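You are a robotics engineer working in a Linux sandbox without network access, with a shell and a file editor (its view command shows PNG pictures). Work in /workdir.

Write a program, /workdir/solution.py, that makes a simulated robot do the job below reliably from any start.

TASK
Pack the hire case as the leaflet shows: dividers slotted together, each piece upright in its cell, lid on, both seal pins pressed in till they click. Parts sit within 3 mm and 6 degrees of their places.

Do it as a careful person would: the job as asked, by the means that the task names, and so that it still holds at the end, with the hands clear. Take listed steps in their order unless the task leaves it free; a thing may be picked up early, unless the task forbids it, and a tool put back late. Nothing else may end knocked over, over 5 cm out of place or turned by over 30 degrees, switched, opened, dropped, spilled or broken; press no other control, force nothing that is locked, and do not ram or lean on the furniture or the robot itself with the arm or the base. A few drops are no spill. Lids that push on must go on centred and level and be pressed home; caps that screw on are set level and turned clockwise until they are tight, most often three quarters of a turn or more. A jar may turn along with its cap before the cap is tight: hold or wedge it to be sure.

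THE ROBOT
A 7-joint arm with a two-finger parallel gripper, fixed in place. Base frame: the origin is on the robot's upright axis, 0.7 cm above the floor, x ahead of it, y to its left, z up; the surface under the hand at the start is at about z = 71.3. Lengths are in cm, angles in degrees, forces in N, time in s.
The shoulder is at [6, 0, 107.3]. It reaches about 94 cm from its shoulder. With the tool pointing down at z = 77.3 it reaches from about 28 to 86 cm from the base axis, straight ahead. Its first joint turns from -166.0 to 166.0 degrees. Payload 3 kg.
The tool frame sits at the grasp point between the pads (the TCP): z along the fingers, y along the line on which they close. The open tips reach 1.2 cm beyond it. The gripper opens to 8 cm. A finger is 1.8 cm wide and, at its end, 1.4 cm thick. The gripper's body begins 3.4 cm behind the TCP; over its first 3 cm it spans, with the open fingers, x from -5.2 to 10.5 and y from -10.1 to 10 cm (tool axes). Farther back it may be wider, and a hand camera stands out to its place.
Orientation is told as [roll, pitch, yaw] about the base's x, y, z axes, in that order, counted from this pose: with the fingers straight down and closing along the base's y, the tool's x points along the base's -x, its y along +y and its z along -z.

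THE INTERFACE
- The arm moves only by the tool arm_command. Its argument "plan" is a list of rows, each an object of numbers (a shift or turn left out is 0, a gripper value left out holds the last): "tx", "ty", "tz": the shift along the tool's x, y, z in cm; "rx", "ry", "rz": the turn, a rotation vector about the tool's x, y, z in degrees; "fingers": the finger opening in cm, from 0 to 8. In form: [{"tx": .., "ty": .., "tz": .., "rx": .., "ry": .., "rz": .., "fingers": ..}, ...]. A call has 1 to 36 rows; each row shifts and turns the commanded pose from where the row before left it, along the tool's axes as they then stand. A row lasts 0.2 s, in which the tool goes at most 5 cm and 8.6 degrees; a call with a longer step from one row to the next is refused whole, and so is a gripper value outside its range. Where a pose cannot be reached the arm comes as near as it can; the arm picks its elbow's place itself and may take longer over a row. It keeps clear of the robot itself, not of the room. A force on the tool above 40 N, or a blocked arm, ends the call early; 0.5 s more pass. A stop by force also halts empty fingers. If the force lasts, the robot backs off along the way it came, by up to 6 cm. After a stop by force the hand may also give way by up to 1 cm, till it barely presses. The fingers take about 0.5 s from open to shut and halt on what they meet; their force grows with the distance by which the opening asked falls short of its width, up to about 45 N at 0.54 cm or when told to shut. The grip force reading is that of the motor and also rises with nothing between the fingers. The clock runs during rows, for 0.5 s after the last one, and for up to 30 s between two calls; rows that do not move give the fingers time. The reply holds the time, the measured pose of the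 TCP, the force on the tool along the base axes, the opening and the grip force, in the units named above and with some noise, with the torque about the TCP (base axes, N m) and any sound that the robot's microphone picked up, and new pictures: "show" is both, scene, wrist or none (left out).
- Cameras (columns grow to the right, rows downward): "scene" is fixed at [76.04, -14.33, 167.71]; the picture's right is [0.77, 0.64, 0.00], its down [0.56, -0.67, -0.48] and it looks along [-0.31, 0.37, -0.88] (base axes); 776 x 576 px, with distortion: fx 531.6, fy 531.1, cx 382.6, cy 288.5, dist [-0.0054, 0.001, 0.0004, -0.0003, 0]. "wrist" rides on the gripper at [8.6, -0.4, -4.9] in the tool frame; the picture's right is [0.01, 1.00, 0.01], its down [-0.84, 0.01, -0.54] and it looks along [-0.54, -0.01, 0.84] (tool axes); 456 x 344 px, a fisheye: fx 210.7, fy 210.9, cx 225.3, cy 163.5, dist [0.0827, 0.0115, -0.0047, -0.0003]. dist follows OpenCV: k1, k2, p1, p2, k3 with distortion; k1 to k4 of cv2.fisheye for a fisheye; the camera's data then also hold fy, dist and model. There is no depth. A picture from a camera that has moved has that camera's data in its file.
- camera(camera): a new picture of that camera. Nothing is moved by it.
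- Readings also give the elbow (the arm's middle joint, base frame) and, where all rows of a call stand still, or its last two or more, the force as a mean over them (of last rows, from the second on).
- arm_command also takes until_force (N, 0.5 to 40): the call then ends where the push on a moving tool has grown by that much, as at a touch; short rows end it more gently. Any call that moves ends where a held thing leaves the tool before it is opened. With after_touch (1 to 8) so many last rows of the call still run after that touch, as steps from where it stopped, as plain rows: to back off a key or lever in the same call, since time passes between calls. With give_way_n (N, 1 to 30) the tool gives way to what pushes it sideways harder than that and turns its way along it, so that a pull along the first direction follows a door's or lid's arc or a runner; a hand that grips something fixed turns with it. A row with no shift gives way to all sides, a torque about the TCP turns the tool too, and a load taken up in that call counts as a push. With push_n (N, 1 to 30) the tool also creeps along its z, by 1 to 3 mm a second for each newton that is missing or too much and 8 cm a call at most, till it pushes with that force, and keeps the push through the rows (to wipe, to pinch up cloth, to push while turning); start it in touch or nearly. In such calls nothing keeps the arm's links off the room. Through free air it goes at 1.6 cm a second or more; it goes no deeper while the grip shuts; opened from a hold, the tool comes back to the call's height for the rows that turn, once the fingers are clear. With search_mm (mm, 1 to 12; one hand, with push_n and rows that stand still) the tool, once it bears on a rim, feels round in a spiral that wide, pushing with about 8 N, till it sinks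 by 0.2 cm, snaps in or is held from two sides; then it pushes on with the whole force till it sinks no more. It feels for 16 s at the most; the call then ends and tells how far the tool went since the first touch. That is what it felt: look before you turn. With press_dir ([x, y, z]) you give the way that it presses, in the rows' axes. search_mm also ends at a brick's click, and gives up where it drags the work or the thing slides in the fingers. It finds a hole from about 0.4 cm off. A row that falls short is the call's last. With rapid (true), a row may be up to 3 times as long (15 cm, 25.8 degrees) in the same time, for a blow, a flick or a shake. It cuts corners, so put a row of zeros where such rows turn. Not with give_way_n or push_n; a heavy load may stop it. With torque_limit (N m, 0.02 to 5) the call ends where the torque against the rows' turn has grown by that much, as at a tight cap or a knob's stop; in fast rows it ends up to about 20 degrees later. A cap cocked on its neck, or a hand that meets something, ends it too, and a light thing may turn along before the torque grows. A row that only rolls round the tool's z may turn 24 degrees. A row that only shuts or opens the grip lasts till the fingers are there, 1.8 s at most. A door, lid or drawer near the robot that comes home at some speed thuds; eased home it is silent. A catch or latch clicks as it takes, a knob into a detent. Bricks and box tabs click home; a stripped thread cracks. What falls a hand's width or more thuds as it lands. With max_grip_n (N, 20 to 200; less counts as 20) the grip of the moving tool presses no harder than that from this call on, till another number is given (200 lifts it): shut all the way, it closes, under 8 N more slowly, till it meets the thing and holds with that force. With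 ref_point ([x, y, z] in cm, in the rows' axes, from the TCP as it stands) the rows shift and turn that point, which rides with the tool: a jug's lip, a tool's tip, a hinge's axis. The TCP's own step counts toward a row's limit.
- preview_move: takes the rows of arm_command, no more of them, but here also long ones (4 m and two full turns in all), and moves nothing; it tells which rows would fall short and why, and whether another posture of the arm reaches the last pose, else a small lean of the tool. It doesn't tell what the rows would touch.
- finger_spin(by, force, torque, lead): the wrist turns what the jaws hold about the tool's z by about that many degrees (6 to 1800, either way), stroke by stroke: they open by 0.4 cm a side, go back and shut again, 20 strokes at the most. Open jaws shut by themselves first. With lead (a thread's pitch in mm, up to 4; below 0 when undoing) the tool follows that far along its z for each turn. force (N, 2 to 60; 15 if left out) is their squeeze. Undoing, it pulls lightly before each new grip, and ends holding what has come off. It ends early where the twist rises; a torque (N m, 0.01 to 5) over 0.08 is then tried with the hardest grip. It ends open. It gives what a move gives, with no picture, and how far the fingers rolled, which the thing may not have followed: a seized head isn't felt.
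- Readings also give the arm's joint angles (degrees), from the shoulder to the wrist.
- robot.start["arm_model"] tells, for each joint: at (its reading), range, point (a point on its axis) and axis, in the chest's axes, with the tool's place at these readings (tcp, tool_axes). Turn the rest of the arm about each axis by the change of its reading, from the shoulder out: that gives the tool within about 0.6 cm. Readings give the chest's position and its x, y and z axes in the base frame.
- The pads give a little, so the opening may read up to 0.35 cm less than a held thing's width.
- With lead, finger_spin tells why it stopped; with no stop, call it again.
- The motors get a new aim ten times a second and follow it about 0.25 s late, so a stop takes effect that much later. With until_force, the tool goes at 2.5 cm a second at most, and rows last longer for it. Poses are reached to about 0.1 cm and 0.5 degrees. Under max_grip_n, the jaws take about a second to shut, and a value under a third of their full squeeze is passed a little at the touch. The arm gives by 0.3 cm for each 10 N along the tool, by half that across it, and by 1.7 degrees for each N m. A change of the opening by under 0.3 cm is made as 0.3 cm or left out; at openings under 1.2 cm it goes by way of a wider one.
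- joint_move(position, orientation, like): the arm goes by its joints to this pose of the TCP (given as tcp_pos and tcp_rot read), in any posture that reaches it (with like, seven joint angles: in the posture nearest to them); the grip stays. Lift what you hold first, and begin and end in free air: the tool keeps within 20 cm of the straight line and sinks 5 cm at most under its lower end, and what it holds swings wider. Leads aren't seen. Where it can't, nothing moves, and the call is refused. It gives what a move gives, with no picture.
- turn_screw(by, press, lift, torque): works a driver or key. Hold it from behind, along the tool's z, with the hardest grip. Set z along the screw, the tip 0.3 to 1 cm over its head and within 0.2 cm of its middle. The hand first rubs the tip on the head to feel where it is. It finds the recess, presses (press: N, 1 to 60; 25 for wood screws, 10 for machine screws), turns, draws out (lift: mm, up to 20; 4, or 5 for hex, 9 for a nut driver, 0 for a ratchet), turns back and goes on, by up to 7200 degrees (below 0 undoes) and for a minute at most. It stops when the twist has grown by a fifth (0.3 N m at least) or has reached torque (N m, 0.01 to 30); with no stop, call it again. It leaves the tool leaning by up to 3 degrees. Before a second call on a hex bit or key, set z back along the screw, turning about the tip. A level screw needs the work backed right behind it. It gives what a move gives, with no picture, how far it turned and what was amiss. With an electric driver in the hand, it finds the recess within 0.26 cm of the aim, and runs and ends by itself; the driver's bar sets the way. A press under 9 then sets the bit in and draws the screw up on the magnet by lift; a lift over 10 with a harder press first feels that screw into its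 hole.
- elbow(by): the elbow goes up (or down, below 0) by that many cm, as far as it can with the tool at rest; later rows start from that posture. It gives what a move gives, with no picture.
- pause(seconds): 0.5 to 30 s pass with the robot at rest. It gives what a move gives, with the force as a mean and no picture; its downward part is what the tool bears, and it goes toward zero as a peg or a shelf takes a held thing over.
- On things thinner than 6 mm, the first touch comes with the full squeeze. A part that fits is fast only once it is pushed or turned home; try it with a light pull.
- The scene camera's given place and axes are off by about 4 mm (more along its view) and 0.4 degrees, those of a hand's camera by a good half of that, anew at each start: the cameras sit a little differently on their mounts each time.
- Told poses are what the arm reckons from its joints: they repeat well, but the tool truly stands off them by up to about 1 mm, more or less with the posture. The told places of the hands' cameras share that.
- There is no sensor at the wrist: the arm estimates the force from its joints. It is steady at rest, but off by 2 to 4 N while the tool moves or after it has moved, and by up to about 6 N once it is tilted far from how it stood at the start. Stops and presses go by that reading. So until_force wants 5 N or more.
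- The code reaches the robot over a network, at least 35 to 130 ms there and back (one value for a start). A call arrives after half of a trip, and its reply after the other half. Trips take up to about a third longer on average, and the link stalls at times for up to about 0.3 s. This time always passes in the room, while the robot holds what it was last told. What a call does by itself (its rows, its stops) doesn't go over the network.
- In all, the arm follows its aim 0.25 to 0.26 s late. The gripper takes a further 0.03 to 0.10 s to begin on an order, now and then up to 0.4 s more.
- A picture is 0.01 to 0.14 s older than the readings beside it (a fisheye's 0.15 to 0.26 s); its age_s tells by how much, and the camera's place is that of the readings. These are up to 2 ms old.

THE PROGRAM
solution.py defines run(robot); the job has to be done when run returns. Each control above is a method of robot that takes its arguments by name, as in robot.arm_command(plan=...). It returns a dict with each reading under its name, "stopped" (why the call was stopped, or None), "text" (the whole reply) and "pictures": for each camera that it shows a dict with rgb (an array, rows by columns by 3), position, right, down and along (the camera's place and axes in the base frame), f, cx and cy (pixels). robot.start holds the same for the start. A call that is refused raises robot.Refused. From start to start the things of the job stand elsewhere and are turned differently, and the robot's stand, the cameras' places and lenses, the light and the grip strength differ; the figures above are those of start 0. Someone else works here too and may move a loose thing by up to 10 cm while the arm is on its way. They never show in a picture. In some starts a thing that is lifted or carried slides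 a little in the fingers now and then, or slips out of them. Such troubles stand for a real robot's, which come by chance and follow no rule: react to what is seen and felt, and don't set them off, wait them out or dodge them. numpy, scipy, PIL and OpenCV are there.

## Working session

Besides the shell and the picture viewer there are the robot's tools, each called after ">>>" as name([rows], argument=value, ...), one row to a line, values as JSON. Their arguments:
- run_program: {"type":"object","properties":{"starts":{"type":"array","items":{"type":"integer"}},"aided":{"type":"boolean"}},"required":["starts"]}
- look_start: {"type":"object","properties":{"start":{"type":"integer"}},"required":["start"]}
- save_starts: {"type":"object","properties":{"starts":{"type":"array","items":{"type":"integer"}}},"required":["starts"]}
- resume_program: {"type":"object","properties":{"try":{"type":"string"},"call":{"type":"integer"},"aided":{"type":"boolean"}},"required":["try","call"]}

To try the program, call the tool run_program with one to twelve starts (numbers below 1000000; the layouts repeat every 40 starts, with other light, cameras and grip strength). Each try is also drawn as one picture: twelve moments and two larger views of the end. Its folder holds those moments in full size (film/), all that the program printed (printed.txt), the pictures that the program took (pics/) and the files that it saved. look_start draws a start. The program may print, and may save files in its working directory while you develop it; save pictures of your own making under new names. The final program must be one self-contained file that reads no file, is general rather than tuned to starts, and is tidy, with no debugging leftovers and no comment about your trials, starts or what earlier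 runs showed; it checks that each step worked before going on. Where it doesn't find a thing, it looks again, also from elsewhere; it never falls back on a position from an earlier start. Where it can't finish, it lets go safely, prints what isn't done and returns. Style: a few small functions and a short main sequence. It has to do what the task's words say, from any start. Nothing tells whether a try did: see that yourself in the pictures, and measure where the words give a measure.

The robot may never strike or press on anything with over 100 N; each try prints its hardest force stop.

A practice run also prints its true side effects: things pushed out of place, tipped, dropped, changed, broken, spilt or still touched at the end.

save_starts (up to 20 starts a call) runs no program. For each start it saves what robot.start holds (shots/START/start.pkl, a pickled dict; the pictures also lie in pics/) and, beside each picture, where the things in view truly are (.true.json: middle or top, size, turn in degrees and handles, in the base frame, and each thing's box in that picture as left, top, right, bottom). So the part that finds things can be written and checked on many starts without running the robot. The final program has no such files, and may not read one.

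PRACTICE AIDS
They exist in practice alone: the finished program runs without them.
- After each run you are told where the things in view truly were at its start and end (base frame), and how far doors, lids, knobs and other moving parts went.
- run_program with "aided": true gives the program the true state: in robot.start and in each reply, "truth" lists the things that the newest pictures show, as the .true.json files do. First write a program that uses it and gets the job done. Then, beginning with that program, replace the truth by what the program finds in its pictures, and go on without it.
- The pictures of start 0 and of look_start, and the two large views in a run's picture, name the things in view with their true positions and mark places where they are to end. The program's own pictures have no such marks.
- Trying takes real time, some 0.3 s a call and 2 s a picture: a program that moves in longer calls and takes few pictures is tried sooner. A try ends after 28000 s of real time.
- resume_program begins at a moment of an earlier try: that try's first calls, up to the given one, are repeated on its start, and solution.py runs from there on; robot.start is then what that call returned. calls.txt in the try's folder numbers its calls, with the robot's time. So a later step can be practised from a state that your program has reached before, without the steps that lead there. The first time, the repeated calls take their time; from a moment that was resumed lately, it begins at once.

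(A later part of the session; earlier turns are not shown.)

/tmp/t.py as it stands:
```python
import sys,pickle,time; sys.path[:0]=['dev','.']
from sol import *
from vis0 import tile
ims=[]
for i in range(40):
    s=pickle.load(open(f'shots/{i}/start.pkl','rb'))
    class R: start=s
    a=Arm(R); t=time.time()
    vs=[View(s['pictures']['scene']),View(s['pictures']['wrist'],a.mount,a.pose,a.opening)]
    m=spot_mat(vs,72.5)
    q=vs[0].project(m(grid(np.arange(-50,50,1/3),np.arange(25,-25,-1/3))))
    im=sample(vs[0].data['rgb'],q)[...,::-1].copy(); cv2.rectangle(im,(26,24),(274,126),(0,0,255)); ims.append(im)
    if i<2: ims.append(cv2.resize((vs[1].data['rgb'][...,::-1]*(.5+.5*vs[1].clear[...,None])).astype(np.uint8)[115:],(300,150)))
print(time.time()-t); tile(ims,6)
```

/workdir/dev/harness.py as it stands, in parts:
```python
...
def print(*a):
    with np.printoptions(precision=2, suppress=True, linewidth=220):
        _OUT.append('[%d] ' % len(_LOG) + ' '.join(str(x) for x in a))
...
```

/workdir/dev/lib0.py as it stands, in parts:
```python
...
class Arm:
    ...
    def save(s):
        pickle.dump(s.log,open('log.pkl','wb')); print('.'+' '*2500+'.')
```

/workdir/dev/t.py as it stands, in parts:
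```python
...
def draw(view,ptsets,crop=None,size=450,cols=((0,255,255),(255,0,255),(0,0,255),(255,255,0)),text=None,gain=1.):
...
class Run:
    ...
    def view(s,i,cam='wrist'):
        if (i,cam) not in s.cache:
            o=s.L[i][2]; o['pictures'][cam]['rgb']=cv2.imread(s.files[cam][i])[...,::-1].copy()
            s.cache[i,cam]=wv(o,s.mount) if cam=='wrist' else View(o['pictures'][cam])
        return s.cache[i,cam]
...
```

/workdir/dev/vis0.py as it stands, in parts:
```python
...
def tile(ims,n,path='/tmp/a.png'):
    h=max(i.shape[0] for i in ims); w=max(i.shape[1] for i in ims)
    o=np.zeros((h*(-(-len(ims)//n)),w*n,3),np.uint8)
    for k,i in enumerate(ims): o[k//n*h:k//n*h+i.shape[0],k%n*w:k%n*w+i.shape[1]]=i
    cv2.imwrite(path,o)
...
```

```bash
cd /workdir && sed -n '/^\[253\]/,/^\[301\]/p' runs/021_start25/out.txt | cut -c1-220; cat src/h_cups.py; ls runs/021_start25 runs/021_start25/pics | head -30
```

```text
[253] votive glass [28.27 -2.95  2.25] 88 grasp [  69. -121.  -24.   15.] 2.6 relook [0.12 0.2 ] 0.44
[258]   aside [-14.91 -15.48   0.  ] [ 51.  46.  77.  99. -59. -10.]
[264]   down [ 0.07 -0.04  0.  ] [-0.   -0.29 -0.2 ] 4.1
[273] cups [('vo', -14.7, -15.5, 0, 0.58), ('sa', 35.0, -1.9, 0, 0.8), ('sa', 23.2, -18.3, 0, 0.72), ('sa', 42.2, -11.7, 10, 0.69), ('sa', 35.5, 11.1, 0, 0.65), ('sh', 22.4, -10.4, 0, 0.52), ('sh', 0.7, -19.7, 0, 0.51), 
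[275] votive glass [-14.74 -15.47   0.  ] 0 grasp [46. 40.  0. -0.] 2.6 relook [-0.04 -0.08] 0.53
[284]   down [ 0.   -0.01 -0.03] [-0.1  -0.    0.32] 4.28
[287]   seen [-0.17  0.33] 0.41
[293] cups [('sa', 35.0, -1.9, 0, 0.77), ('sa', 23.1, -18.3, 0, 0.7), ('sa', 42.2, -11.8, 9, 0.69), ('sa', 35.5, 11.1, 0, 0.66), ('sh', 10.2, -16.8, 0, 0.52), ('sh', 0.6, -19.7, 0, 0.52), ('sh', 22.4, -10.4, 0, 0.49), ('
[293] TROUBLE no votive glass is to be seen
[295]   seen [-0.19  0.34] 0.34
[301] cups [('sa', 35.0, -2.0, 0, 0.79), ('sa', 42.2, -11.9, 10, 0.69), ('sa', 23.2, -18.4, 0, 0.67), ('sa', 35.5, 11.1, 0, 0.66), ('sh', 22.5, -10.6, 0, 0.53), ('sh', 10.2, -16.8, 0, 0.52), ('sh', 0.7, -19.7, 0, 0.51), 


# ---------------------------------------------------------------- step 3: the pieces

CUP_PLACES = ([(VOTIVE, x, 0) for x in (-9, -3, 3, 9)] + [(SHOT, x, y) for y in (6, -6) for x in (-3, 3)]
              + [(POT, x, y) for y in (6, -6) for x in (-9, 9)])
TABLE_SPOTS = ((-8, -17), (14, -17), (36, -17), (36, 6), (16, 8), (-8, 8))


def examine_cup(bench, hint):
    """The cup, standing or lying, that three close views make of a doubtful one, or None."""
    kind, scale, middle = hint.kind, bench.scale, on_ground(hint.pose([0, 0, 3]), bench.mat, bench.scale)
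    views = [bench.look_at(middle + 2 * Z, 21, yaw, 25) for yaw in (-60, 45, 150)]
    lain = islice(cup_hints(views, middle + grid(*[np.arange(-3, 3, 0.3)] * 2), kind, LYING, scale), 1)
    cups = [fit_cup(views, kind, pose, bench.mat, scale) for pose in [Pose(middle)] + [cup.pose for cup in lain]]
    print("  examined", kind.name, bench.case.local(middle)[:2], round(lean(hint.pose)), round(hint.support, 2), [(round(lean(c.pose)), round(wrap(heading(c.pose.R[:, 2]) - bench.case.yaw)), round(float(c.support), 2)) for c in cups])  #D
    return max((cup for cup in cups if cup.support > 0.32), key=lambda cup: cup.support, default=None)


def survey_cups(bench):
    """Finds the loose cups: the plain ones first and, while some of a kind are missing, doubtful and lying ones."""
    scale = bench.scale
    views = [bench.look_at(bench.at(x, y).p, 27) for x, y in TABLE_SPOTS]
    spots = bench.case(grid(np.arange(-24, 54, 0.45), np.arange(-29, 26, 0.45), -0.2))
    standing, bench.cups = find_cups(views, spots, bench.mat, scale), []
    for kind in KINDS:
        missing = 4 - sum(packed is kind for packed, _, _ in bench.packed)
        hints = chain([cup for cup in standing if cup.kind is kind], islice(cup_hints(views, spots, kind, LYING, scale), 12))
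        while missing and (cup := next(hints, None)):
            loose = outside(*bench.case.local(cup.pose([0, 0, 3]))[:2], scale * RIM) > 1
            if loose and all(apart(cup.pose, other.pose) > 3.8 for other in bench.cups):
                plain = cup.support > 0.4 and lean(cup.pose) < 45
                if plain or (cup := examine_cup(bench, cup)):
                    bench.cups.append(cup)
                    missing -= 1
    print("cups", [(c.kind.name[:2], *bench.case.local(c.pose.p)[:2].round(1).tolist(), round(lean(c.pose)), round(float(c.support), 2)) for c in bench.cups])  #D


def side_grip(x, z, yaw, pitch):
    """The tool's pose in the frame of a round thing on its side; at yaw 0 the pitch leans the hand towards +z."""
    return Pose(np.array([x, 0, z]), lying(X, 0).R.T @ hand(yaw, pitch))


def standing_grasps(cup, scale):
    """Grasps of the part that stands out of the case. A leaning hand reaches farther, most with its pads' tips."""
    lowest = scale * (RIM[2] - FLOOR) + 0.25
    for pitch, short in [(pitch, 0) for pitch in (0, 15, -15, 28, -28, 40)] + [(44, 0.4), (48, 0.8)]:
        height = lowest + TIP * np.cos(np.radians(pitch)) + FINGER_WIDTH / 2 * np.sin(np.radians(abs(pitch)))
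        for yaw, slack in product(range(0, 360, 15), (2.6, 1.0)):
            grip = Pose((height - short / 2) * Z + short * towards(yaw), hand(yaw, pitch))
            yield Grasp(cup.pose, grip, 2 * scale * CUP_RADIUS, slack, abs(pitch) / 12 + 3 * short, cup)


def lying_grasps(cup, scale):
    """Grasps of a lying cup. A hand that leans far over its mouth can stand it up; any other can only move it."""
    righting = [(0, 52, 6), (180, -30, 6.5), (180, -20, 7.5)]
    moving = [(yaw, pitch, DETOUR + abs(pitch) / 20) for yaw, pitch in product((0, 180), (0, 20, -15, 40, 55))]
    for (yaw, pitch, cost), slack in product(righting + moving, (2.6, 1.0)):
        grip = side_grip(0.2, scale * cup.kind.height - 1.8, yaw, pitch)
        yield Grasp(cup.pose, grip, 2 * scale * (CUP_RADIUS - 0.1), slack, cost, cup)


def cup_grasps(cup, scale):
    return (lying_grasps if lean(cup.pose) > 45 else standing_grasps)(cup, scale)


def choose_cup(bench, kind):
    """The handiest grasp of a cup of this kind or, where there is no room for any, of the nearest other cup."""
    if not any(cup.kind is kind for cup in bench.cups):
        survey_cups(bench)
    wanted = [cup for cup in bench.cups if cup.kind is kind]
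    if not wanted:
        raise Trouble(f"no {kind.name} is to be seen")
    with suppress(NoRoom):
        return bench.choose([grasp for cup in wanted for grasp in cup_grasps(cup, bench.scale)], 1.2)
    others = {cup: min(apart(cup.pose, one.pose) for one in wanted) for cup in bench.cups if cup not in wanted}
    return bench.choose([replace(grasp, cost=grasp.cost + distance / 2) for cup, distance in others.items() if distance < 16
                         for grasp in cup_grasps(cup, bench.scale)], 1.2)


def pick_cup(bench, grasp):
    """Closes on a cup after a look whether it is still there."""
    kind = grasp.thing.kind
    view = bench.look_from(bench.above(grasp.pose, 13), fingers=grasp.opening)
    level = (0, 0.3, 0.3) if lean(grasp.frame) > 45 else (0.3, 0.3)
    fit = refine([view], grasp.frame, cup_model(kind, bench.scale), level, (5, 3, 2))
    print(kind.name, bench.case.local(grasp.frame.p), round(lean(grasp.frame)), "grasp", polar(grasp.pose)[[1, 3, 4, 5]].round(), grasp.slack, "relook", (fit.pose.p - grasp.frame.p)[:2], round(fit.support, 2))  #D
    if fit.support < 0.35 or norm(fit.pose.p - grasp.frame.p) > 0.6:
        raise Trouble(f"the {kind.name} has moved")
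    bench.take(replace(grasp, frame=fit.pose))
    bench.cups.remove(grasp.thing)
    bench.draw_in(CUP_RADIUS if lean(grasp.frame) < 45 else kind.height)


def take_cup(bench, kind):
    """Gets a cup of this kind into the hand, first standing it up or clearing the way where that is needed."""
    for _ in range(6):
        grasp = choose_cup(bench, kind)
        pick_cup(bench, grasp)
        if grasp.thing.kind is kind and lean(grasp.frame) < 45:
            return bench.lift()
        attitude = LYING[0] if grasp.cost >= DETOUR else STANDING[0]
        bench.put_aside(next(cup_grasps(replace(grasp.thing, pose=attitude), bench.scale)))
        bench.cups = []
    raise Trouble(f"no {kind.name} can be made to stand ready")


def diagonal(bench, grasp, foot):
    """The grasp, moved to a cup in a cell and turned so that the fingers come between its neighbours."""
    across = heading(grasp.grip.R[:, 1]) - bench.case.yaw
    frames = [Pose(foot + 0.5 * Z, turn((yaw - across) * Z)) for yaw in (45, 135, 225, 315)]
    best = bench.choose([replace(grasp, frame=frame, slack=1.2) for frame in frames], 1.0, -0.4)
    return replace(best, frame=Pose(foot, best.frame.R))


def bring_cup(bench, kind, x, y):
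    take_cup(bench, kind)
    put = diagonal(bench, bench.held, bench.at(x, y, FLOOR).p)
    bench.go(bench.above(put.pose, 13))
    if bench.set_down(put.frame) > 2:
        raise Trouble(f"the {kind.name} doesn't go into its cell")
    bench.release()


def cup_is_in(bench, kind, x, y):
    """Looks into a cell and centres the cup that stands there."""
    for tolerance in (0.17, 0.17, 0.2, 0.23, 0.28):
        view = bench.look_at(bench.at(x, y, kind.height).p, 14, polar(bench.arm.aim)[3], 0)
        bench.track_case([view])
        cell = bench.at(x, y, FLOOR)
        guesses = [cell] + [cell.shifted(0.45 * towards(yaw)) for yaw in range(0, 360, 60)]
        fit = best_fit([view], guesses, mouth_model(kind, bench.scale), (0.3, 0.3), (4, 3, 2))
        print("  seen", cell.local(fit.pose.p)[:2], round(fit.support, 2))  #D
        if fit.support < 0.58:
            return False
        bench.packed.add((kind, x, y))
        if norm(fit.pose.p - cell.p) < tolerance:
            return True
        grasp = diagonal(bench, next(cup_grasps(Cup(kind, fit.pose), bench.scale)), fit.pose.p)
        bench.go(grasp.pose.shifted(4 * Z), fingers=grasp.opening)
        bench.take(grasp)
        bench.set_down(Pose(cell.p, grasp.frame.R))
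        bench.release()
    raise Trouble(f"the {kind.name} doesn't stay in the middle of its cell")


def pack_cups(bench):
    for place in CUP_PLACES:
        persist(bench, bring_cup, cup_is_in, *place)
runs/021_start25:
cal.pkl
calls.txt
film
film.png
log.pkl
out.txt
pics
printed.txt
solution.py

runs/021_start25/pics:
000_scene.json
000_scene.png
000_wrist.json
000_wrist.png
001_scene.json
001_scene.png
002_wrist.json
002_wrist.png
003_wrist.json
003_wrist.png
005_wrist.json
005_wrist.png
006_wrist.json
006_wrist.png
008_wrist.json
008_wrist.png
009_wrist.json
009_wrist.png
```

```bash
cd /workdir && cat src/c_cups.py
```

```text
# ---------------------------------------------------------------- finding the pieces

@dataclass(frozen=True, eq=False)
class Kind:
    name: str
    height: float
    base: float         # radius at the foot
    colour: np.ndarray
    contrast: float     # the step in that colour at its outline
    least: float        # the score at which it is worth fitting


VOTIVE = Kind("votive glass", 5.8, 2.1, ORANGE, 0.3, 0.3)
SHOT = Kind("shot glass", 6.0, 2.0, -LIGHT, 0.08, 0.14)
POT = Kind("sauce pot", 5.6, 1.95, BLUE, 0.2, 0.3)
KINDS = (VOTIVE, POT, SHOT)
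CUP_RADIUS = 2.32


@dataclass(eq=False)
class Cup:
    kind: Kind
    pose: Pose          # at the middle of its foot, with z towards its mouth
    support: float = 1.0


def cup_solid(kind, scale):
    return scale * np.vstack([ring(kind.base, 0.15), ring(CUP_RADIUS - 0.05, kind.height - 0.1)])


def wall_edges(eye, kind, scale, count):
    """The bounds of a cup's wall as seen from eyes in its frame, and which are on its outline."""
    low, high = cup_solid(kind, scale)[[0, -1]]
    slope = (high - low)[0] / (high - low)[2]
    facing = np.arctan2(eye[..., 1:2], eye[..., :1])
    grazing = np.arccos(np.clip((low[0] + slope * eye[..., 2:]) / (norm(eye[..., :2])[..., None] + 1e-6), 0, 1))
    around = np.linspace(-np.pi, np.pi, count, endpoint=False) + 0 * facing
    near = np.where(np.abs(around) < grazing, 1.0, -1.0)
    up = np.linspace(0.1, 0.9, count // 3) + 0 * facing
    one = np.ones_like(up)
    angle = facing + np.concatenate([around, around, grazing * one, -grazing * one], -1)
    share = np.concatenate([0 * near, 1 + 0 * near, up, up], -1)
    by_angle = np.concatenate([near, -near, 0 * one, 0 * one], -1)
    by_share = np.concatenate([0 * near, 0 * near, one, -one], -1)
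    angle, share = (np.stack([a, a + 0.01 * b], -1) for a, b in ((angle, by_angle), (share, by_share)))
    radius, _, z = np.moveaxis(low + share[..., None] * (high - low), -1, 0)
    outline = np.concatenate([near * (eye - low)[..., 2:], near * (high - eye)[..., 2:], grazing * one, grazing * one], -1) > 0
    return np.stack([radius * np.cos(angle), radius * np.sin(angle), z], -1), outline, by_share == 0


def cup_model(kind, scale):
    """Clear glass darkens what lies behind its wall; the others show an outline and a bright rim."""
    rim = scale * edges_along(ring(CUP_RADIUS - 0.17, kind.height - 0.06), 0.3)

    def model(view, pose):
        eye = pose.local(view.camera.p)
        edges, outline, level = wall_edges(eye, kind, scale, 30)
        if kind is SHOT:
            return [(edges[outline | level], more(kind.colour))]
        from_above = eye[2] > scale * kind.height + 1
        return [(edges[outline], more(kind.colour))] + [(rim, stripe(LIGHT, 0.3))] * int(from_above)
    return model


def mouth_model(kind, scale):
    """A packed cup as seen from straight above."""
    rings = [(2.32, LIGHT + BLUE)] if kind is SHOT else [(2.4, kind.colour + LIGHT / 2), (2.0, -LIGHT)]
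    parts = [(scale * edges_along(ring(radius, kind.height - 0.06), 0.3), more(colour)) for radius, colour in rings]
    return lambda view, pose: parts


def lying(point, yaw):
    """The pose of a round thing on its side: z towards the yaw, x up."""
    return Pose(point, turn(yaw * Z) @ np.array([Z, -Y, X]).T)


STANDING = [Pose(0 * Z)]
LYING = [lying(2.2 * Z - 2.9 * towards(yaw), yaw) for yaw in range(0, 180, 15)]


def cup_scores(views, spots, kind, attitude, scale):
    """How well the pictures fit such a cup on each of the spots. Lying glass shows as two dark lines."""
    total, weight = np.zeros(spots.shape[:-1]), np.full(spots.shape[:-1], 0.3)
    for view in views:
        eye = view.camera.p - spots
        near = (norm(flat(eye)) < np.minimum(1.1 * eye[..., 2], 27)) & view.shows(view.project(spots + 3 * Z))
        edges, outline, level = wall_edges(attitude.local(eye[near]), kind, scale, 12)
        pixels, normals = edge_pixels(view, attitude(edges) + spots[near][:, None, None])
        trust = 25 / norm(eye[near])[:, None]
        across, shown = 2.2 * trust[..., None] * normals, view.shows(pixels) * trust ** 2
        image = cv2.GaussianBlur(view.colour @ kind.colour, (0, 0), 0.9) / kind.contrast
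        if kind is SHOT and lean(attitude) > 45:
            lines = cv2.dilate(np.tanh(cv2.morphologyEx(image / 1.5, cv2.MORPH_TOPHAT, np.ones((9, 9)))), np.ones((3, 3)))
            steps = sample(lines, pixels + across / 2) - sample(lines, pixels - 2.5 * across)
            total[near] += (steps * shown)[~level].reshape(-1, 2, 4).mean(2).min(1)
        else:
            steps = np.tanh(sample(image, pixels + across) - sample(image, pixels - across))
            total[near] += np.average(steps * shown, 1, outline | level & (kind is SHOT))
        weight[near] += shown.mean(1)
    return total / weight


def lean(pose):
    return np.degrees(np.arccos(np.clip(pose.R[2, 2], -1, 1)))


def past_mat(point, mat, scale):
    return outside(*mat.local(point).T[:2], scale * MAT_SIZE / 2)


def on_ground(point, mat, scale):
    """The point on the mat or the table below this one."""
    return flat(point) + (mat.p[2] - MAT_THICKNESS * (past_mat(point, mat, scale) > 0)) * Z


def nearest_views(views, point, count):
    showing = [view for view in views if view.shows(view.project(point))] or views
    return sorted(showing, key=lambda view: norm(view.camera.p - point))[:count]


def fit_cup(views, kind, pose, mat, scale):
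    """A standing cup is on the mat or on the table, or it leans on the mat's edge. A lying one faces either way."""
    views, model = nearest_views(views, pose([0, 0, 3]), 4), cup_model(kind, scale)
    guesses = [pose] + [pose.nudged([0, 0, scale * kind.height, 180, 0, 0])] * int(lean(pose) > 45)
    fit = best_fit(views, guesses, model, (0.6, 0.6, 0.3, 7, 7), (6, 4, 3, 2))
    if lean(fit.pose) < (5 if -0.8 < past_mat(fit.pose.p, mat, scale) < 2.6 else 45):
        foot = on_ground(fit.pose([0, 0, 4]), mat, scale)
        fit = refine(views, Pose(foot), model, (0.3, 0.3), (3, 2))
    return Cup(kind, fit.pose, fit.support)


def apart(pose, other):
    """The distance between the middles of two cups."""
    return norm(flat(pose([0, 0, 3]) - other([0, 0, 3])))


def cup_hints(views, spots, kind, attitudes, scale):
    """The cups of a kind that the pictures may show on a grid of spots, the plainest first."""
    scores = np.array([cup_scores(views, spots, kind, attitude, scale) for attitude in attitudes])
    score, best = scores.max(0), scores.argmax(0)
    peaks = (score == ndimage.maximum_filter(score, 7)) & (score > kind.least)
    for index in np.argsort(-score[peaks])[:100]:
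        yield Cup(kind, attitudes[best[peaks][index]].shifted(spots[peaks][index]), score[peaks][index])


def find_cups(views, spots, mat, scale):
    """The standing cups on a grid of spots, the plainest first."""
    found, cups = [], []
    for kind in KINDS:
        for hint in cup_hints(views, spots, kind, STANDING, scale):
            if all(apart(cup.pose, hint.pose) > 3.6 for cup in found if cup.support > 0.45):
                cup = fit_cup(views, kind, hint.pose, mat, scale)
                found.append(replace(cup, support=0.6 * cup.support + 0.4 * hint.support))
    for cup in sorted(found, key=lambda cup: -cup.support):
        if cup.support > 0.28 and all(apart(other.pose, cup.pose) > 3.8 for other in cups):
            cups.append(cup)
    return cups
```

```bash
cd /workdir && cat dev/t.py; ls runs/021_start25/pics | grep -E "^(27[4-9]|28|29[0-6]).*png"; python3 -c "
from PIL import Image
import glob
fs=sorted(glob.glob('runs/021_start25/pics/28[4-8]_wrist.png'))[:1]+sorted(glob.glob('runs/021_start25/pics/295_wrist.png'))+sorted(glob.glob('runs/021_start25/pics/275_wrist.png'))
print(fs)
ims=[Image.open(f).resize((912,688),Image.LANCZOS) for f in fs]
W=Image.new('RGB',(1824,1376))
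for i,m in enumerate(ims): W.paste(m,((i%2)*912,(i//2)*688))
W.save('/tmp/a.png')"
```

```text
import sys; sys.path.insert(0,'/workdir'); sys.path.insert(0,'/workdir/dev')
import pickle, glob, time, json
from sol import *
import sol
from vis0 import tile
np.set_printoptions(precision=3,suppress=True,linewidth=200)
def tool_of(o): return Pose(np.array(o['tcp_pos'],float),Rotation.from_euler('xyz',o['tcp_rot'],degrees=True).as_matrix()@DOWN)
def wv(o,mount): return View(o['pictures']['wrist'],mount,tool_of(o),o['width'])
def draw(view,ptsets,crop=None,size=450,cols=((0,255,255),(255,0,255),(0,0,255),(255,255,0)),text=None,gain=1.):
    im=np.clip(view.data['rgb'][...,::-1]*float(gain),0,255).astype(np.uint8); qs=[view.project(np.reshape(p,(-1,3))) for p in ptsets]
    if crop is None: k=size/im.shape[1]; o=np.zeros(2); sh=(size,int(im.shape[0]*k))
    else:
        q=view.project(np.reshape(crop,(-1,3))) if crop is not True else np.vstack(qs)
        q=np.clip(q,0,[im.shape[1],im.shape[0]])
        lo,hi=q.min(0)-8,q.max(0)+8; w=(hi-lo).max(); o=(lo+hi)/2-w/2; k=size/w; sh=(size,size)
    out=cv2.warpAffine(im,np.array([[k,0,-k*o[0]],[0,k,-k*o[1]]]),sh,flags=cv2.INTER_CUBIC if k>=1 else cv2.INTER_LINEAR)
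    for i,q in enumerate(qs):
        for x,y in (q-o)*k:
            if -9<x<3000 and -9<y<3000: cv2.circle(out,(int(round(x)),int(round(y))),1 if k>1.4 else 0,cols[i%len(cols)],-1)
    if text is not None: cv2.putText(out,str(text),(4,18),0,.6,(0,255,255),2)
    return out
def ray(view,px):
    r=least_squares(lambda d:view.project(view.camera(np.r_[d,1.]))-px,[0,0.]).x
    return view.camera.p,unit(view.camera.R@np.r_[r,1.])
def hit(view,px,z):
    c,d=ray(view,np.array(px,float)); return c+d*(z-c[2])/d[2]
def start0():
    L=pickle.load(open('/workdir/runs/004_start0/log.pkl','rb'))[1:]+pickle.load(open('/workdir/runs/005_start0/log.pkl','rb'))[1:15]
    m=np.array([-0.069,-0.048,-0.259,-0.032,0.177,-0.19])
    h0,h1=np.array([34.16,42.076,71.92]),np.array([54.065,22.,71.92])
    return [wv(o,m) for o in L],Pose((h0+h1)/2,turn(heading(h1-h0)*Z))
def fitdims(vs,pose,d,fn,free=(0,1,2,5),spans=(5,3,2,2,2)):
    """fn(d)-> list of ('sil'|'line', points, contrast, n)"""
    d=np.array(d,float); free=list(free)
    for span in spans:
        M=[]
        for v in vs:
            for k,(kind,S,con,n) in enumerate(fn(d)):
                idx=np.arange(len(S))
                if kind=='sil': idx=cv2.convexHull(np.float32(v.project(pose(S))),None,True,False)[:,0]; idx=np.r_[idx,idx[0]]
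                Wt=np.eye(len(S))[idx]
                way=np.r_[0,np.cumsum(norm(np.diff(S[idx],axis=0)))]; at=(np.arange(n)[:,None]+[.5,.52])*way[-1]/n
                W=np.stack([np.interp(at,way,c) for c in Wt.T],-1); E=W@S
                ok=v.shows(v.project(pose(E[:,0])))
                q,nn,st=find_edges(v,pose(E),con,span); ok&=st>.04
                M.append((v,k,W[ok,0],q[ok],nn[ok]))
        def ap(x):
            st=np.zeros(6); st[free]=x[:len(free)]; return pose.nudged(st),d+x[len(free):]
        def res(x):
            P,dd=ap(x); S=fn(dd)
            return np.concatenate([((v.project(P(W@S[k][1]))-q)*n).sum(1) for v,k,W,q,n in M]+[x*.3])
        r=least_squares(res,np.zeros(len(free)+len(d)),loss='cauchy',f_scale=.2*span); pose,d=ap(r.x)
    return pose,d,np.median(abs(r.fun)),[[pose(W@fn(d)[k][1]) for v2,k,W,q,n in M if v2 is v] for v in vs]
import os
class Run:
        s.path=path=glob.glob('/workdir/runs/'+path)[0]; s.L=pickle.load(open(path+'/log.pkl','rb')); s.mount=np.zeros(6); s.k=int(path.split('start')[-1].split('_')[0])
        s.files={}
        for cam in ('wrist','scene'):
            fs=sorted(glob.glob(path+'/pics/*_%s.png'%cam),key=lambda f:int(f.split('/')[-1].split('_')[0]))
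            idx=[i for i,l in enumerate(s.L) if cam in l[2]['pictures']]
            s.files[cam]=dict(zip(idx,fs[len(fs)-len(idx):]))
        s.idx=list(s.files['wrist']); s.cache={}
        s.truth=s.L[0][2].get('truth')
        if os.path.exists(path+'/cal.pkl'):
            p,R,s.scale,m=pickle.load(open(path+'/cal.pkl','rb')); s.case=Pose(p,R); s.mount[:]=m
    def view(s,i,cam='wrist'):
        if (i,cam) not in s.cache:
            o=s.L[i][2]; o['pictures'][cam]['rgb']=cv2.imread(s.files[cam][i])[...,::-1].copy()
            s.cache[i,cam]=wv(o,s.mount) if cam=='wrist' else View(o['pictures'][cam])
        return s.cache[i,cam]
    @property
    def V(s): return [s.view(i) for i in s.idx]
    def things(s):
        T=[]
        for l in s.L:
            for t in l[2].get('truth') or []:
                if not any(u['name']==t['name'] and norm(np.subtract(u['centre'],t['centre']))<1 for u in T): T.append(t)
        return T
def ortho(views,frame,ur,vr,z,ppc=8):
    P=frame(grid(np.arange(*ur,1/ppc),np.arange(vr[1],vr[0],-1/ppc),z)); best=np.zeros(P.shape[:2]); out=np.zeros(P.shape,np.uint8)
    for v in views:
        q=v.project(P); w=v.shows(q)*(unit(v.camera.p-P)[...,2]); m=w>best; best[m]=w[m]; out[m]=sample(v.data['rgb'],q)[m][:,::-1]
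    return out
def moves(r,th=.25):
    """prints changes of true things over the calls"""
    last={}
    for i,l in enumerate(r.L):
        o=l[2]
        if o.get('heard'): print(i,'heard',o['heard'],l[3][-40:])
        if o.get('stopped') and 'as much as' not in o['stopped']: print(i,'STOP',o['stopped'],l[3][-60:])
def calls(r,a,b):
    for i in range(a,min(b+1,len(r.L))):
        n,kw,o,st=r.L[i]
        if 'tcp_pos' in o: print(i,n[:4],len(kw.get('plan',[])),'/'.join(st.split('/')[-4:-1]),'t',o['clock'],r.case.local(np.array(o['tcp_pos'])).round(2),'F',o['ft_force'],'w',o['width'],(o['stopped'] or '')[:50],o.get('heard') or '','P' if o['pictures'] else '')
def fk(r,angles):
    m=r.L[0][2]['arm_model']; ch=np.array(r.L[0][2]['chest position']); T=Pose(np.zeros(3)); pts=[];axs=[]
    for p,a,at,q in zip(m['point'],m['axis'],m['at'],angles):
        p=np.array(p); R=turn(np.array(a)*(q-at)); pts.append(T(p)+ch); axs.append(T.R@a); T=T@Pose(p-R@p,R)
    return np.array(pts+[T(m['tcp'])+ch]),np.array(axs)
def mark(r,word):
    import re
    m=re.search(r'\[(\d+)\] '+word,open(r.path+'/out.txt').read()); return int(m.group(1)) if m else None
def runs(g): return [Run(p[len('/workdir/runs/'):]) for p in sorted(glob.glob('/workdir/runs/'+g),key=lambda p:(p.split('/')[-1][:3],int(p.split('start')[-1].split('_')[0])))]
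276_wrist.png
278_wrist.png
294_wrist.png
296_wrist.png
[]
```

View /tmp/a.png

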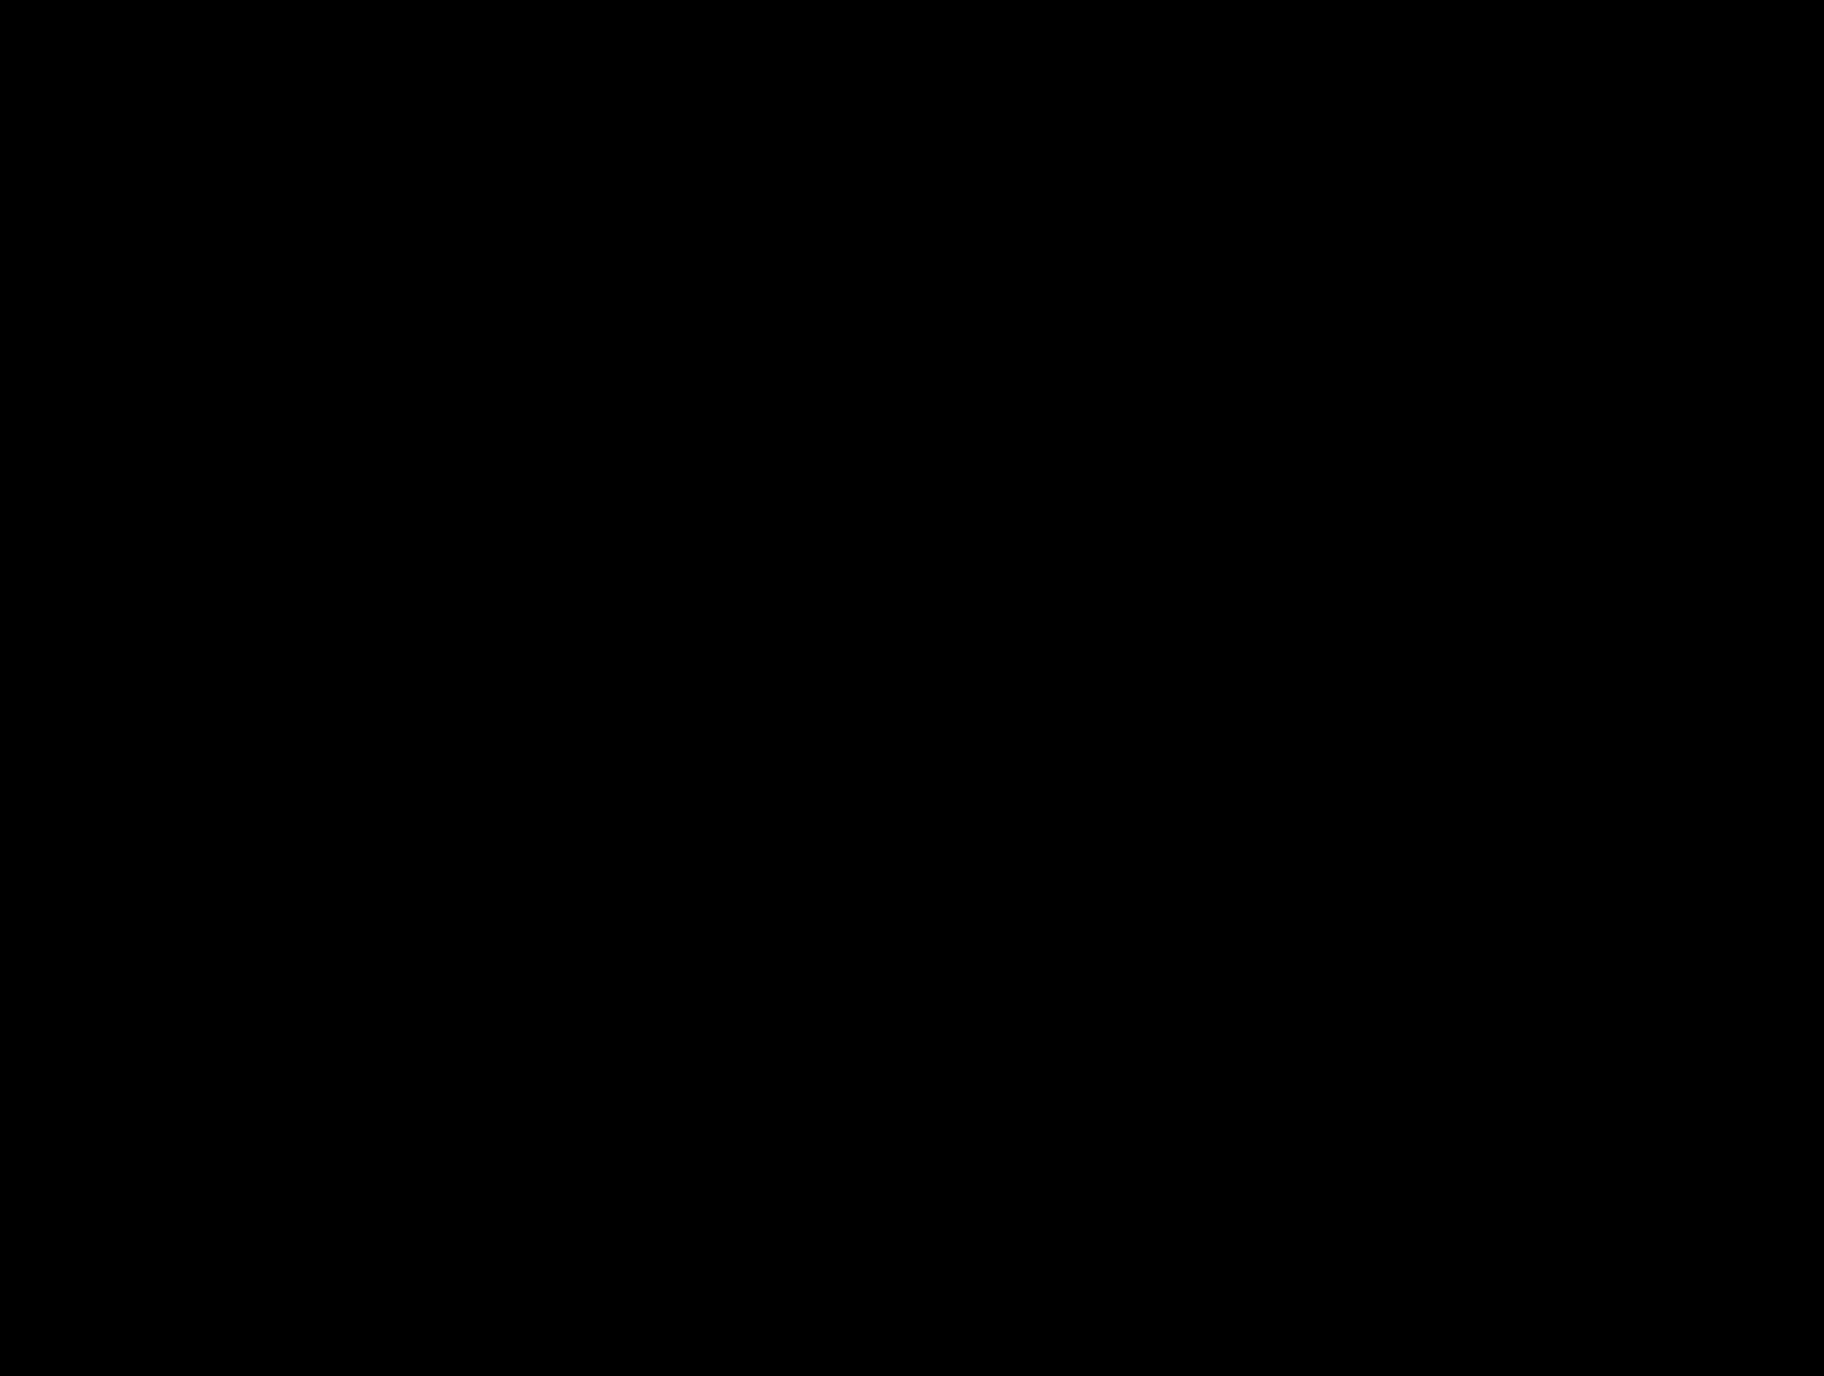

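```bash
cd /workdir && cat > /tmp/a.py <<'E'
exec(open('/workdir/dev/t.py').read())
r=Run('021_start25')
ii=[i for i in r.idx if 248<=i<=296]; print(ii)
tile([draw(r.view(i),[],size=456,text=i) for i in (251,253,275,287) if i in ii],2)
for i in (275,287):
    print([ (t['name'],t.get('centre'),t.get('turn') or t) for t in r.L[i][2].get('truth') or [] if 'votive' in t['name']])
E
python3 /tmp/a.py | cut -c1-1500
```

```text
[250, 252, 267, 268, 269, 270, 271, 272, 274, 286, 287, 288, 289, 290, 291, 292, 294, 295, 296]
[('votive glass', [50.9, 40.5, 76.0], {'name': 'votive glass', 'centre': [50.9, 40.5, 76.0], 'size': [4.7, 4.7, 5.9], 'yaw': -50.0, 'tilt': 0, 'foot_top_z': [73.1, 79.0]}), ('votive glass', [35.2, 35.3, 75.6], {'name': 'votive glass', 'centre': [35.2, 35.3, 75.6], 'size': [4.7, 4.7, 5.9], 'yaw': 127.0, 'tilt': 180, 'foot_top_z': [72.7, 78.6]}), ('votive glass', [54.7, 35.6, 76.0], {'name': 'votive glass', 'centre': [54.7, 35.6, 76.0], 'size': [4.7, 4.7, 5.9], 'yaw': 23.0, 'tilt': 0, 'foot_top_z': [73.1, 79.0]}), ('votive glass', [58.5, 31.0, 76.0], {'name': 'votive glass', 'centre': [58.5, 31.0, 76.0], 'size': [4.7, 4.7, 5.9], 'yaw': 172.0, 'tilt': 0, 'foot_top_z': [73.1, 79.0]})]
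[('votive glass', [50.9, 40.5, 76.0], {'name': 'votive glass', 'centre': [50.9, 40.5, 76.0], 'size': [4.7, 4.7, 5.9], 'yaw': -50.0, 'tilt': 0, 'foot_top_z': [73.1, 79.0]}), ('votive glass', [62.3, 26.4, 76.0], {'name': 'votive glass', 'centre': [62.3, 26.4, 76.0], 'size': [4.7, 4.7, 5.9], 'yaw': 121.0, 'tilt': 180, 'foot_top_z': [73.1, 79.0]}), ('votive glass', [54.7, 35.6, 76.0], {'name': 'votive glass', 'centre': [54.7, 35.6, 76.0], 'size': [4.7, 4.7, 5.9], 'yaw': 23.0, 'tilt': 0, 'foot_top_z': [73.1, 79.0]}), ('votive glass', [58.5, 31.0, 76.0], {'name': 'votive glass', 'centre': [58.5, 31.0, 76.0], 'size': [4.7, 4.7, 5.9], 'yaw': 172.0, 'tilt': 0, 'foot_top_z': [73.1, 79.0]})]
```

View /tmp/a.png

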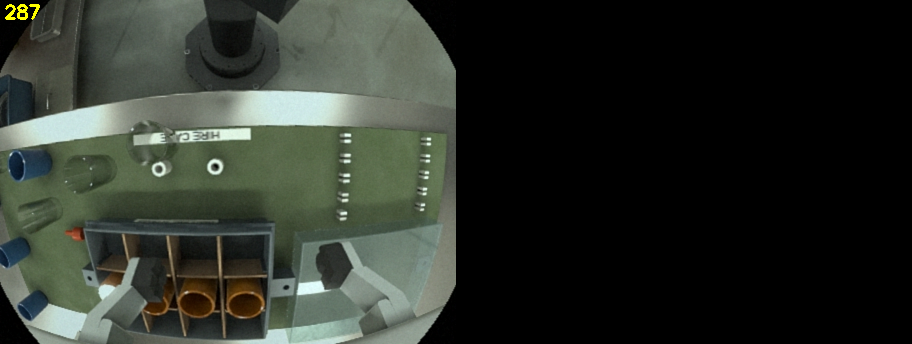

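```bash
cd /workdir; for k in 13 7 17; do echo "== $k"; grep -v -E "\]   seen|\]    line|\] case|\] floor" runs/021_start$k/out.txt | sed -n '/DROP/,$p' | head -34 | cut -c1-190; done
```

```text
== 13
[57] DROP div 1 7.410838933492528
[57] TROUBLE dropped
[64]   stray score 0.83
[67]   fallen 23.4 [-29.75 -11.65   1.22] 83 1.0
[67] store [-29.51   3.16  -0.18] [(17.4, -29.8, -14.1, 0.0), (17.4, -29.8, -16.6, 0.0), (17.4, -29.8, -19.2, 0.0), (23.4, -29.8, -11.7, 1.2)] 3
[68]   plan True [-13.53   1.87   1.5 ] 3.77 1.4 3.0
[73]   shoved 4.1999999999999975 [-0.74  0.58  2.82] [1.9, -1.5, 0.4]
[79]   stray score 0.83
[82]   fallen 23.4 [-33.1  -11.79   1.33] 87 1.0
[82] store [-29.49   3.2   -0.18] [(17.4, -29.8, -14.1, 0.0), (17.4, -29.8, -16.6, 0.0), (17.4, -29.8, -19.2, 0.0), (23.4, -33.1, -11.8, 1.3)] 3
[83]   plan True [-10.23   1.88   1.5 ] 3.77 1.4 -0.3
[88]     scoop 3.7700853695098004 3.8 [1.0, 0.0, 0.3]
[90]     scoop 3.1700853695098004 3.68 [1.3, 0.8, -0.8]
[97]   down [ 0.01 -0.09 -0.53] [-0.09 -0.54  0.21] 3.68
[104]   stray score 0.84
[107]   fallen 23.4 [-29.39   7.93   3.9 ] 90 0.98
[107] store [-29.51   3.21  -0.1 ] [(17.4, -29.8, -14.1, 0.0), (17.4, -29.8, -16.6, 0.0), (17.4, -29.8, -19.2, 0.0), (23.4, -29.4, 7.9, 3.9)] 3
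[108]   plan True [-5.43  1.88  1.5 ] 3.76 1.4 -5.1
[114]     scoop 3.7617441014008 3.77 [1.6, 1.1, 0.5]
[116]     scoop 3.1617441014008 3.69 [0.7, 0.9, 1.2]
[123]   down [ 0.05 -0.11 -0.18] [ 0.12 -0.04 -0.05] 3.69
[130]   stray score 0.84
[133]   fallen 23.4 [-29.82   8.42   3.85] 89 0.99
[133] store [-29.5    3.22  -0.16] [(17.4, -29.8, -14.1, 0.0), (17.4, -29.8, -16.6, 0.0), (17.4, -29.8, -19.2, 0.0), (23.4, -29.8, 8.4, 3.9)] 3
[134]   plan True [-9.63  1.88  1.5 ] 3.76 1.4 -0.9
[140]     scoop 3.763626602733772 3.8 [0.9, -0.5, 0.4]
[142]     scoop 3.163626602733772 3.67 [0.4, -0.6, 0.3]
[146] TROUBLE stopped in row 5: the held thing left the tool; the commanded pose is now the measured one
[155]   stray score 0.84
[158]   fallen 23.4 [-29.74   8.35   3.84] 89 0.98
[158] store [-29.55   3.23  -0.15] [(17.4, -29.9, -14.1, 0.0), (17.4, -29.8, -16.6, 0.0), (17.4, -29.8, -19.2, 0.0), (23.4, -29.7, 8.3, 3.8)] 3
[159]   plan True [-7.23  1.88  1.5 ] 3.76 1.4 -3.3
[165]     scoop 3.7637846999632454 3.8 [1.4, 0.5, 0.5]
[167]     scoop 3.1637846999632453 3.68 [1.3, 0.6, 1.1]
== 7
[31] DROP div 0 2.7970603182392275
[31] TROUBLE dropped
[38]   stray score 0.85
[41]   fallen 23.4 [-30.48 -12.85   0.85] 60 0.99
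[41] store [-30.8    3.34  -0.08] [(17.4, -32.0, -9.3, 0.0), (17.4, -32.3, -14.8, 0.0), (17.4, -30.7, -17.0, 0.0), (17.4, -31.8, -19.6, 0.0), (23.4, -30.5, -12.9, 0.9)] 4
[42]   plan True [-12.41   1.68   1.5 ] 3.51 1.4 1.5
[51]   stray score 0.85
[54]   fallen 23.4 [-30.53 -12.88   0.91] 58 0.99
[54] store [-30.78   3.35  -0.1 ] [(17.4, -32.0, -9.4, 0.0), (17.4, -32.3, -14.8, 0.0), (17.4, -30.7, -17.0, 0.0), (17.4, -31.8, -19.7, 0.0), (23.4, -30.5, -12.9, 0.9)] 4
[55]   plan True [-13.61   1.64   1.5 ] 3.43 1.4 2.7
[60]   shoved 3.899999999999997 [-0.12  0.44  2.61] [1.1, -1.6, -2.3]
[66]   stray score 0.84
[69]   fallen 23.4 [-34.36 -13.29   1.31] 88 1.0
[69] store [-30.82   3.34  -0.06] [(17.4, -32.3, -14.8, 0.0), (17.4, -30.7, -17.0, 0.0), (17.4, -31.8, -19.7, 0.0), (17.4, -25.9, -7.7, 0.0), (17.4, -32.0, -9.4, 0.0), (23.4, -34.4, -13.3, 1
[70]   plan True [-8.81  1.94  1.5 ] 3.89 1.4 -2.1
[75]     scoop 3.89264452696741 3.89 [0.8, 0.1, -0.6]
[77]     scoop 3.29264452696741 3.7 [3.5, 4.0, -1.1]
[82] TROUBLE a part is caught
[89]   stray score 0.84
[92]   fallen 23.4 [-34.44 -13.69   1.48] 105 0.99
[92] store [-30.79   3.31  -0.07] [(17.4, -32.3, -14.8, 0.0), (17.4, -30.7, -17.1, 0.0), (17.4, -22.2, -7.1, 0.0), (17.4, -31.7, -19.7, 0.0), (17.4, -32.0, -9.4, 0.0), (23.4, -34.4, -13.7, 1
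[93]   plan True [-9.11  1.88  0.49] 3.83 1.4 -1.8
[98]     scoop 3.829138718809923 3.81 [0.7, -1.9, 3.1]
[100]     scoop 3.229138718809923 3.81 [0.8, -0.7, 2.4]
[107]   down [ 0.03  0.1  -0.55] [ 0.31 -0.14  0.  ] 3.77
[114]   stray score 0.74
[117]   fallen 23.4 [-30.62  -1.6    4.02] 94 0.97
[117] store [-30.77   3.32  -0.12] [(17.4, -32.3, -14.8, 0.0), (17.4, -30.7, -17.0, 0.0), (17.4, -31.7, -19.7, 0.0), (17.4, -25.9, -7.8, 0.0), (17.4, -32.0, -9.4, 0.0), (23.4, -30.6, -1.6, 4
[118]   plan True [3.41 1.94 1.25] 3.9 1.4 -7.5
[124]     scoop 3.896288166253593 3.89 [-0.4, -1.8, -1.5]
[126]     scoop 3.2962881662535928 3.81 [0.7, -1.3, -1.2]
[133]   down [ 0.05 -0.02  0.27] [0.13 0.04 0.13] 3.77
[140]   stray score 0.7
[143]   fallen 23.4 [-30.73  -1.34   3.96] 96 0.98
== 17
[109] DROP div 3 3.50129273353003
[109] TROUBLE dropped
[116]   stray score 0.77
[119]   fallen 17.4 [-31.06 -17.53   0.92] 40 0.98
[119] store [-29.36   2.79  -0.25] [(17.4, -31.1, -14.6, 0.0), (17.4, -31.1, -17.5, 0.9)] 0
[120]   plan True [-10.67   1.26   1.5 ] 2.74 1.4 2.7
[125]   shoved 3.899999999999997 [-0.07  0.43  2.15] [1.0, -1.2, -1.0]
[131]   stray score 0.8
[134]   fallen 17.4 [-34.76 -21.28   0.95] 85 1.0
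[134] store [-29.35   2.76  -0.23] [(17.4, -31.1, -14.7, 0.0), (17.4, -34.8, -21.3, 1.0)] 1
[137] divider 17.4 grasp [0.   0.   3.32] 1.6 relook [ 0.02 -0.03  0.  ] 1.0
[152]   down [-0.05  0.03 -0.04] [ 0.   -0.    0.09] 0.3
[160]   stray score 0.8
[163]   fallen 17.4 [-34.75 -21.25   0.85] 85 1.0
[163] store [-29.35   2.82  -0.22] [(17.4, -34.8, -21.2, 0.8)] 0
[164]   plan True [0.17 1.95 1.5 ] 3.93 1.4 -7.8
[169]     scoop 3.926420914497594 3.97 [0.0, -0.2, 0.8]
[171]     scoop 3.326420914497594 3.83 [0.6, 1.0, -0.3]
[178]   down [ 0.01 -0.04  0.95] [-0.14 -0.07  0.2 ] 3.81
[185]   stray score 0.84
[188]   fallen 17.4 [-29.71  -2.41   3.84] 87 0.99
[188] store [-29.33   2.82  -0.23] [(17.4, -29.7, -2.4, 3.8)] 0
[189]   plan True [-4.37  1.96  1.5 ] 3.94 1.4 -3.6
[195]     scoop 3.935506697639305 3.94 [0.5, 0.2, -0.1]
[197]     scoop 3.335506697639305 3.83 [1.1, 0.9, -0.1]
[204]   down [-0.02  0.09  0.21] [-0.12 -0.03 -0.21] 3.81
[211]   stray score 0.84
[214]   fallen 17.4 [-28.94  -2.07   3.8 ] 87 0.98
[214] store [-29.35   2.85  -0.24] [(17.4, -28.9, -2.1, 3.8)] 0
[215]   plan True [4.07 1.96 1.5 ] 3.93 1.4 -3.9
[221]     scoop 3.934399309232768 3.94 [0.8, 0.8, -0.7]
[223]     scoop 3.3343993092327677 3.83 [1.5, 0.8, -1.2]
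[230]   down [-0.02  0.07  0.13] [0.03 0.29 0.17] 3.81
[237]   stray score 0.83
```

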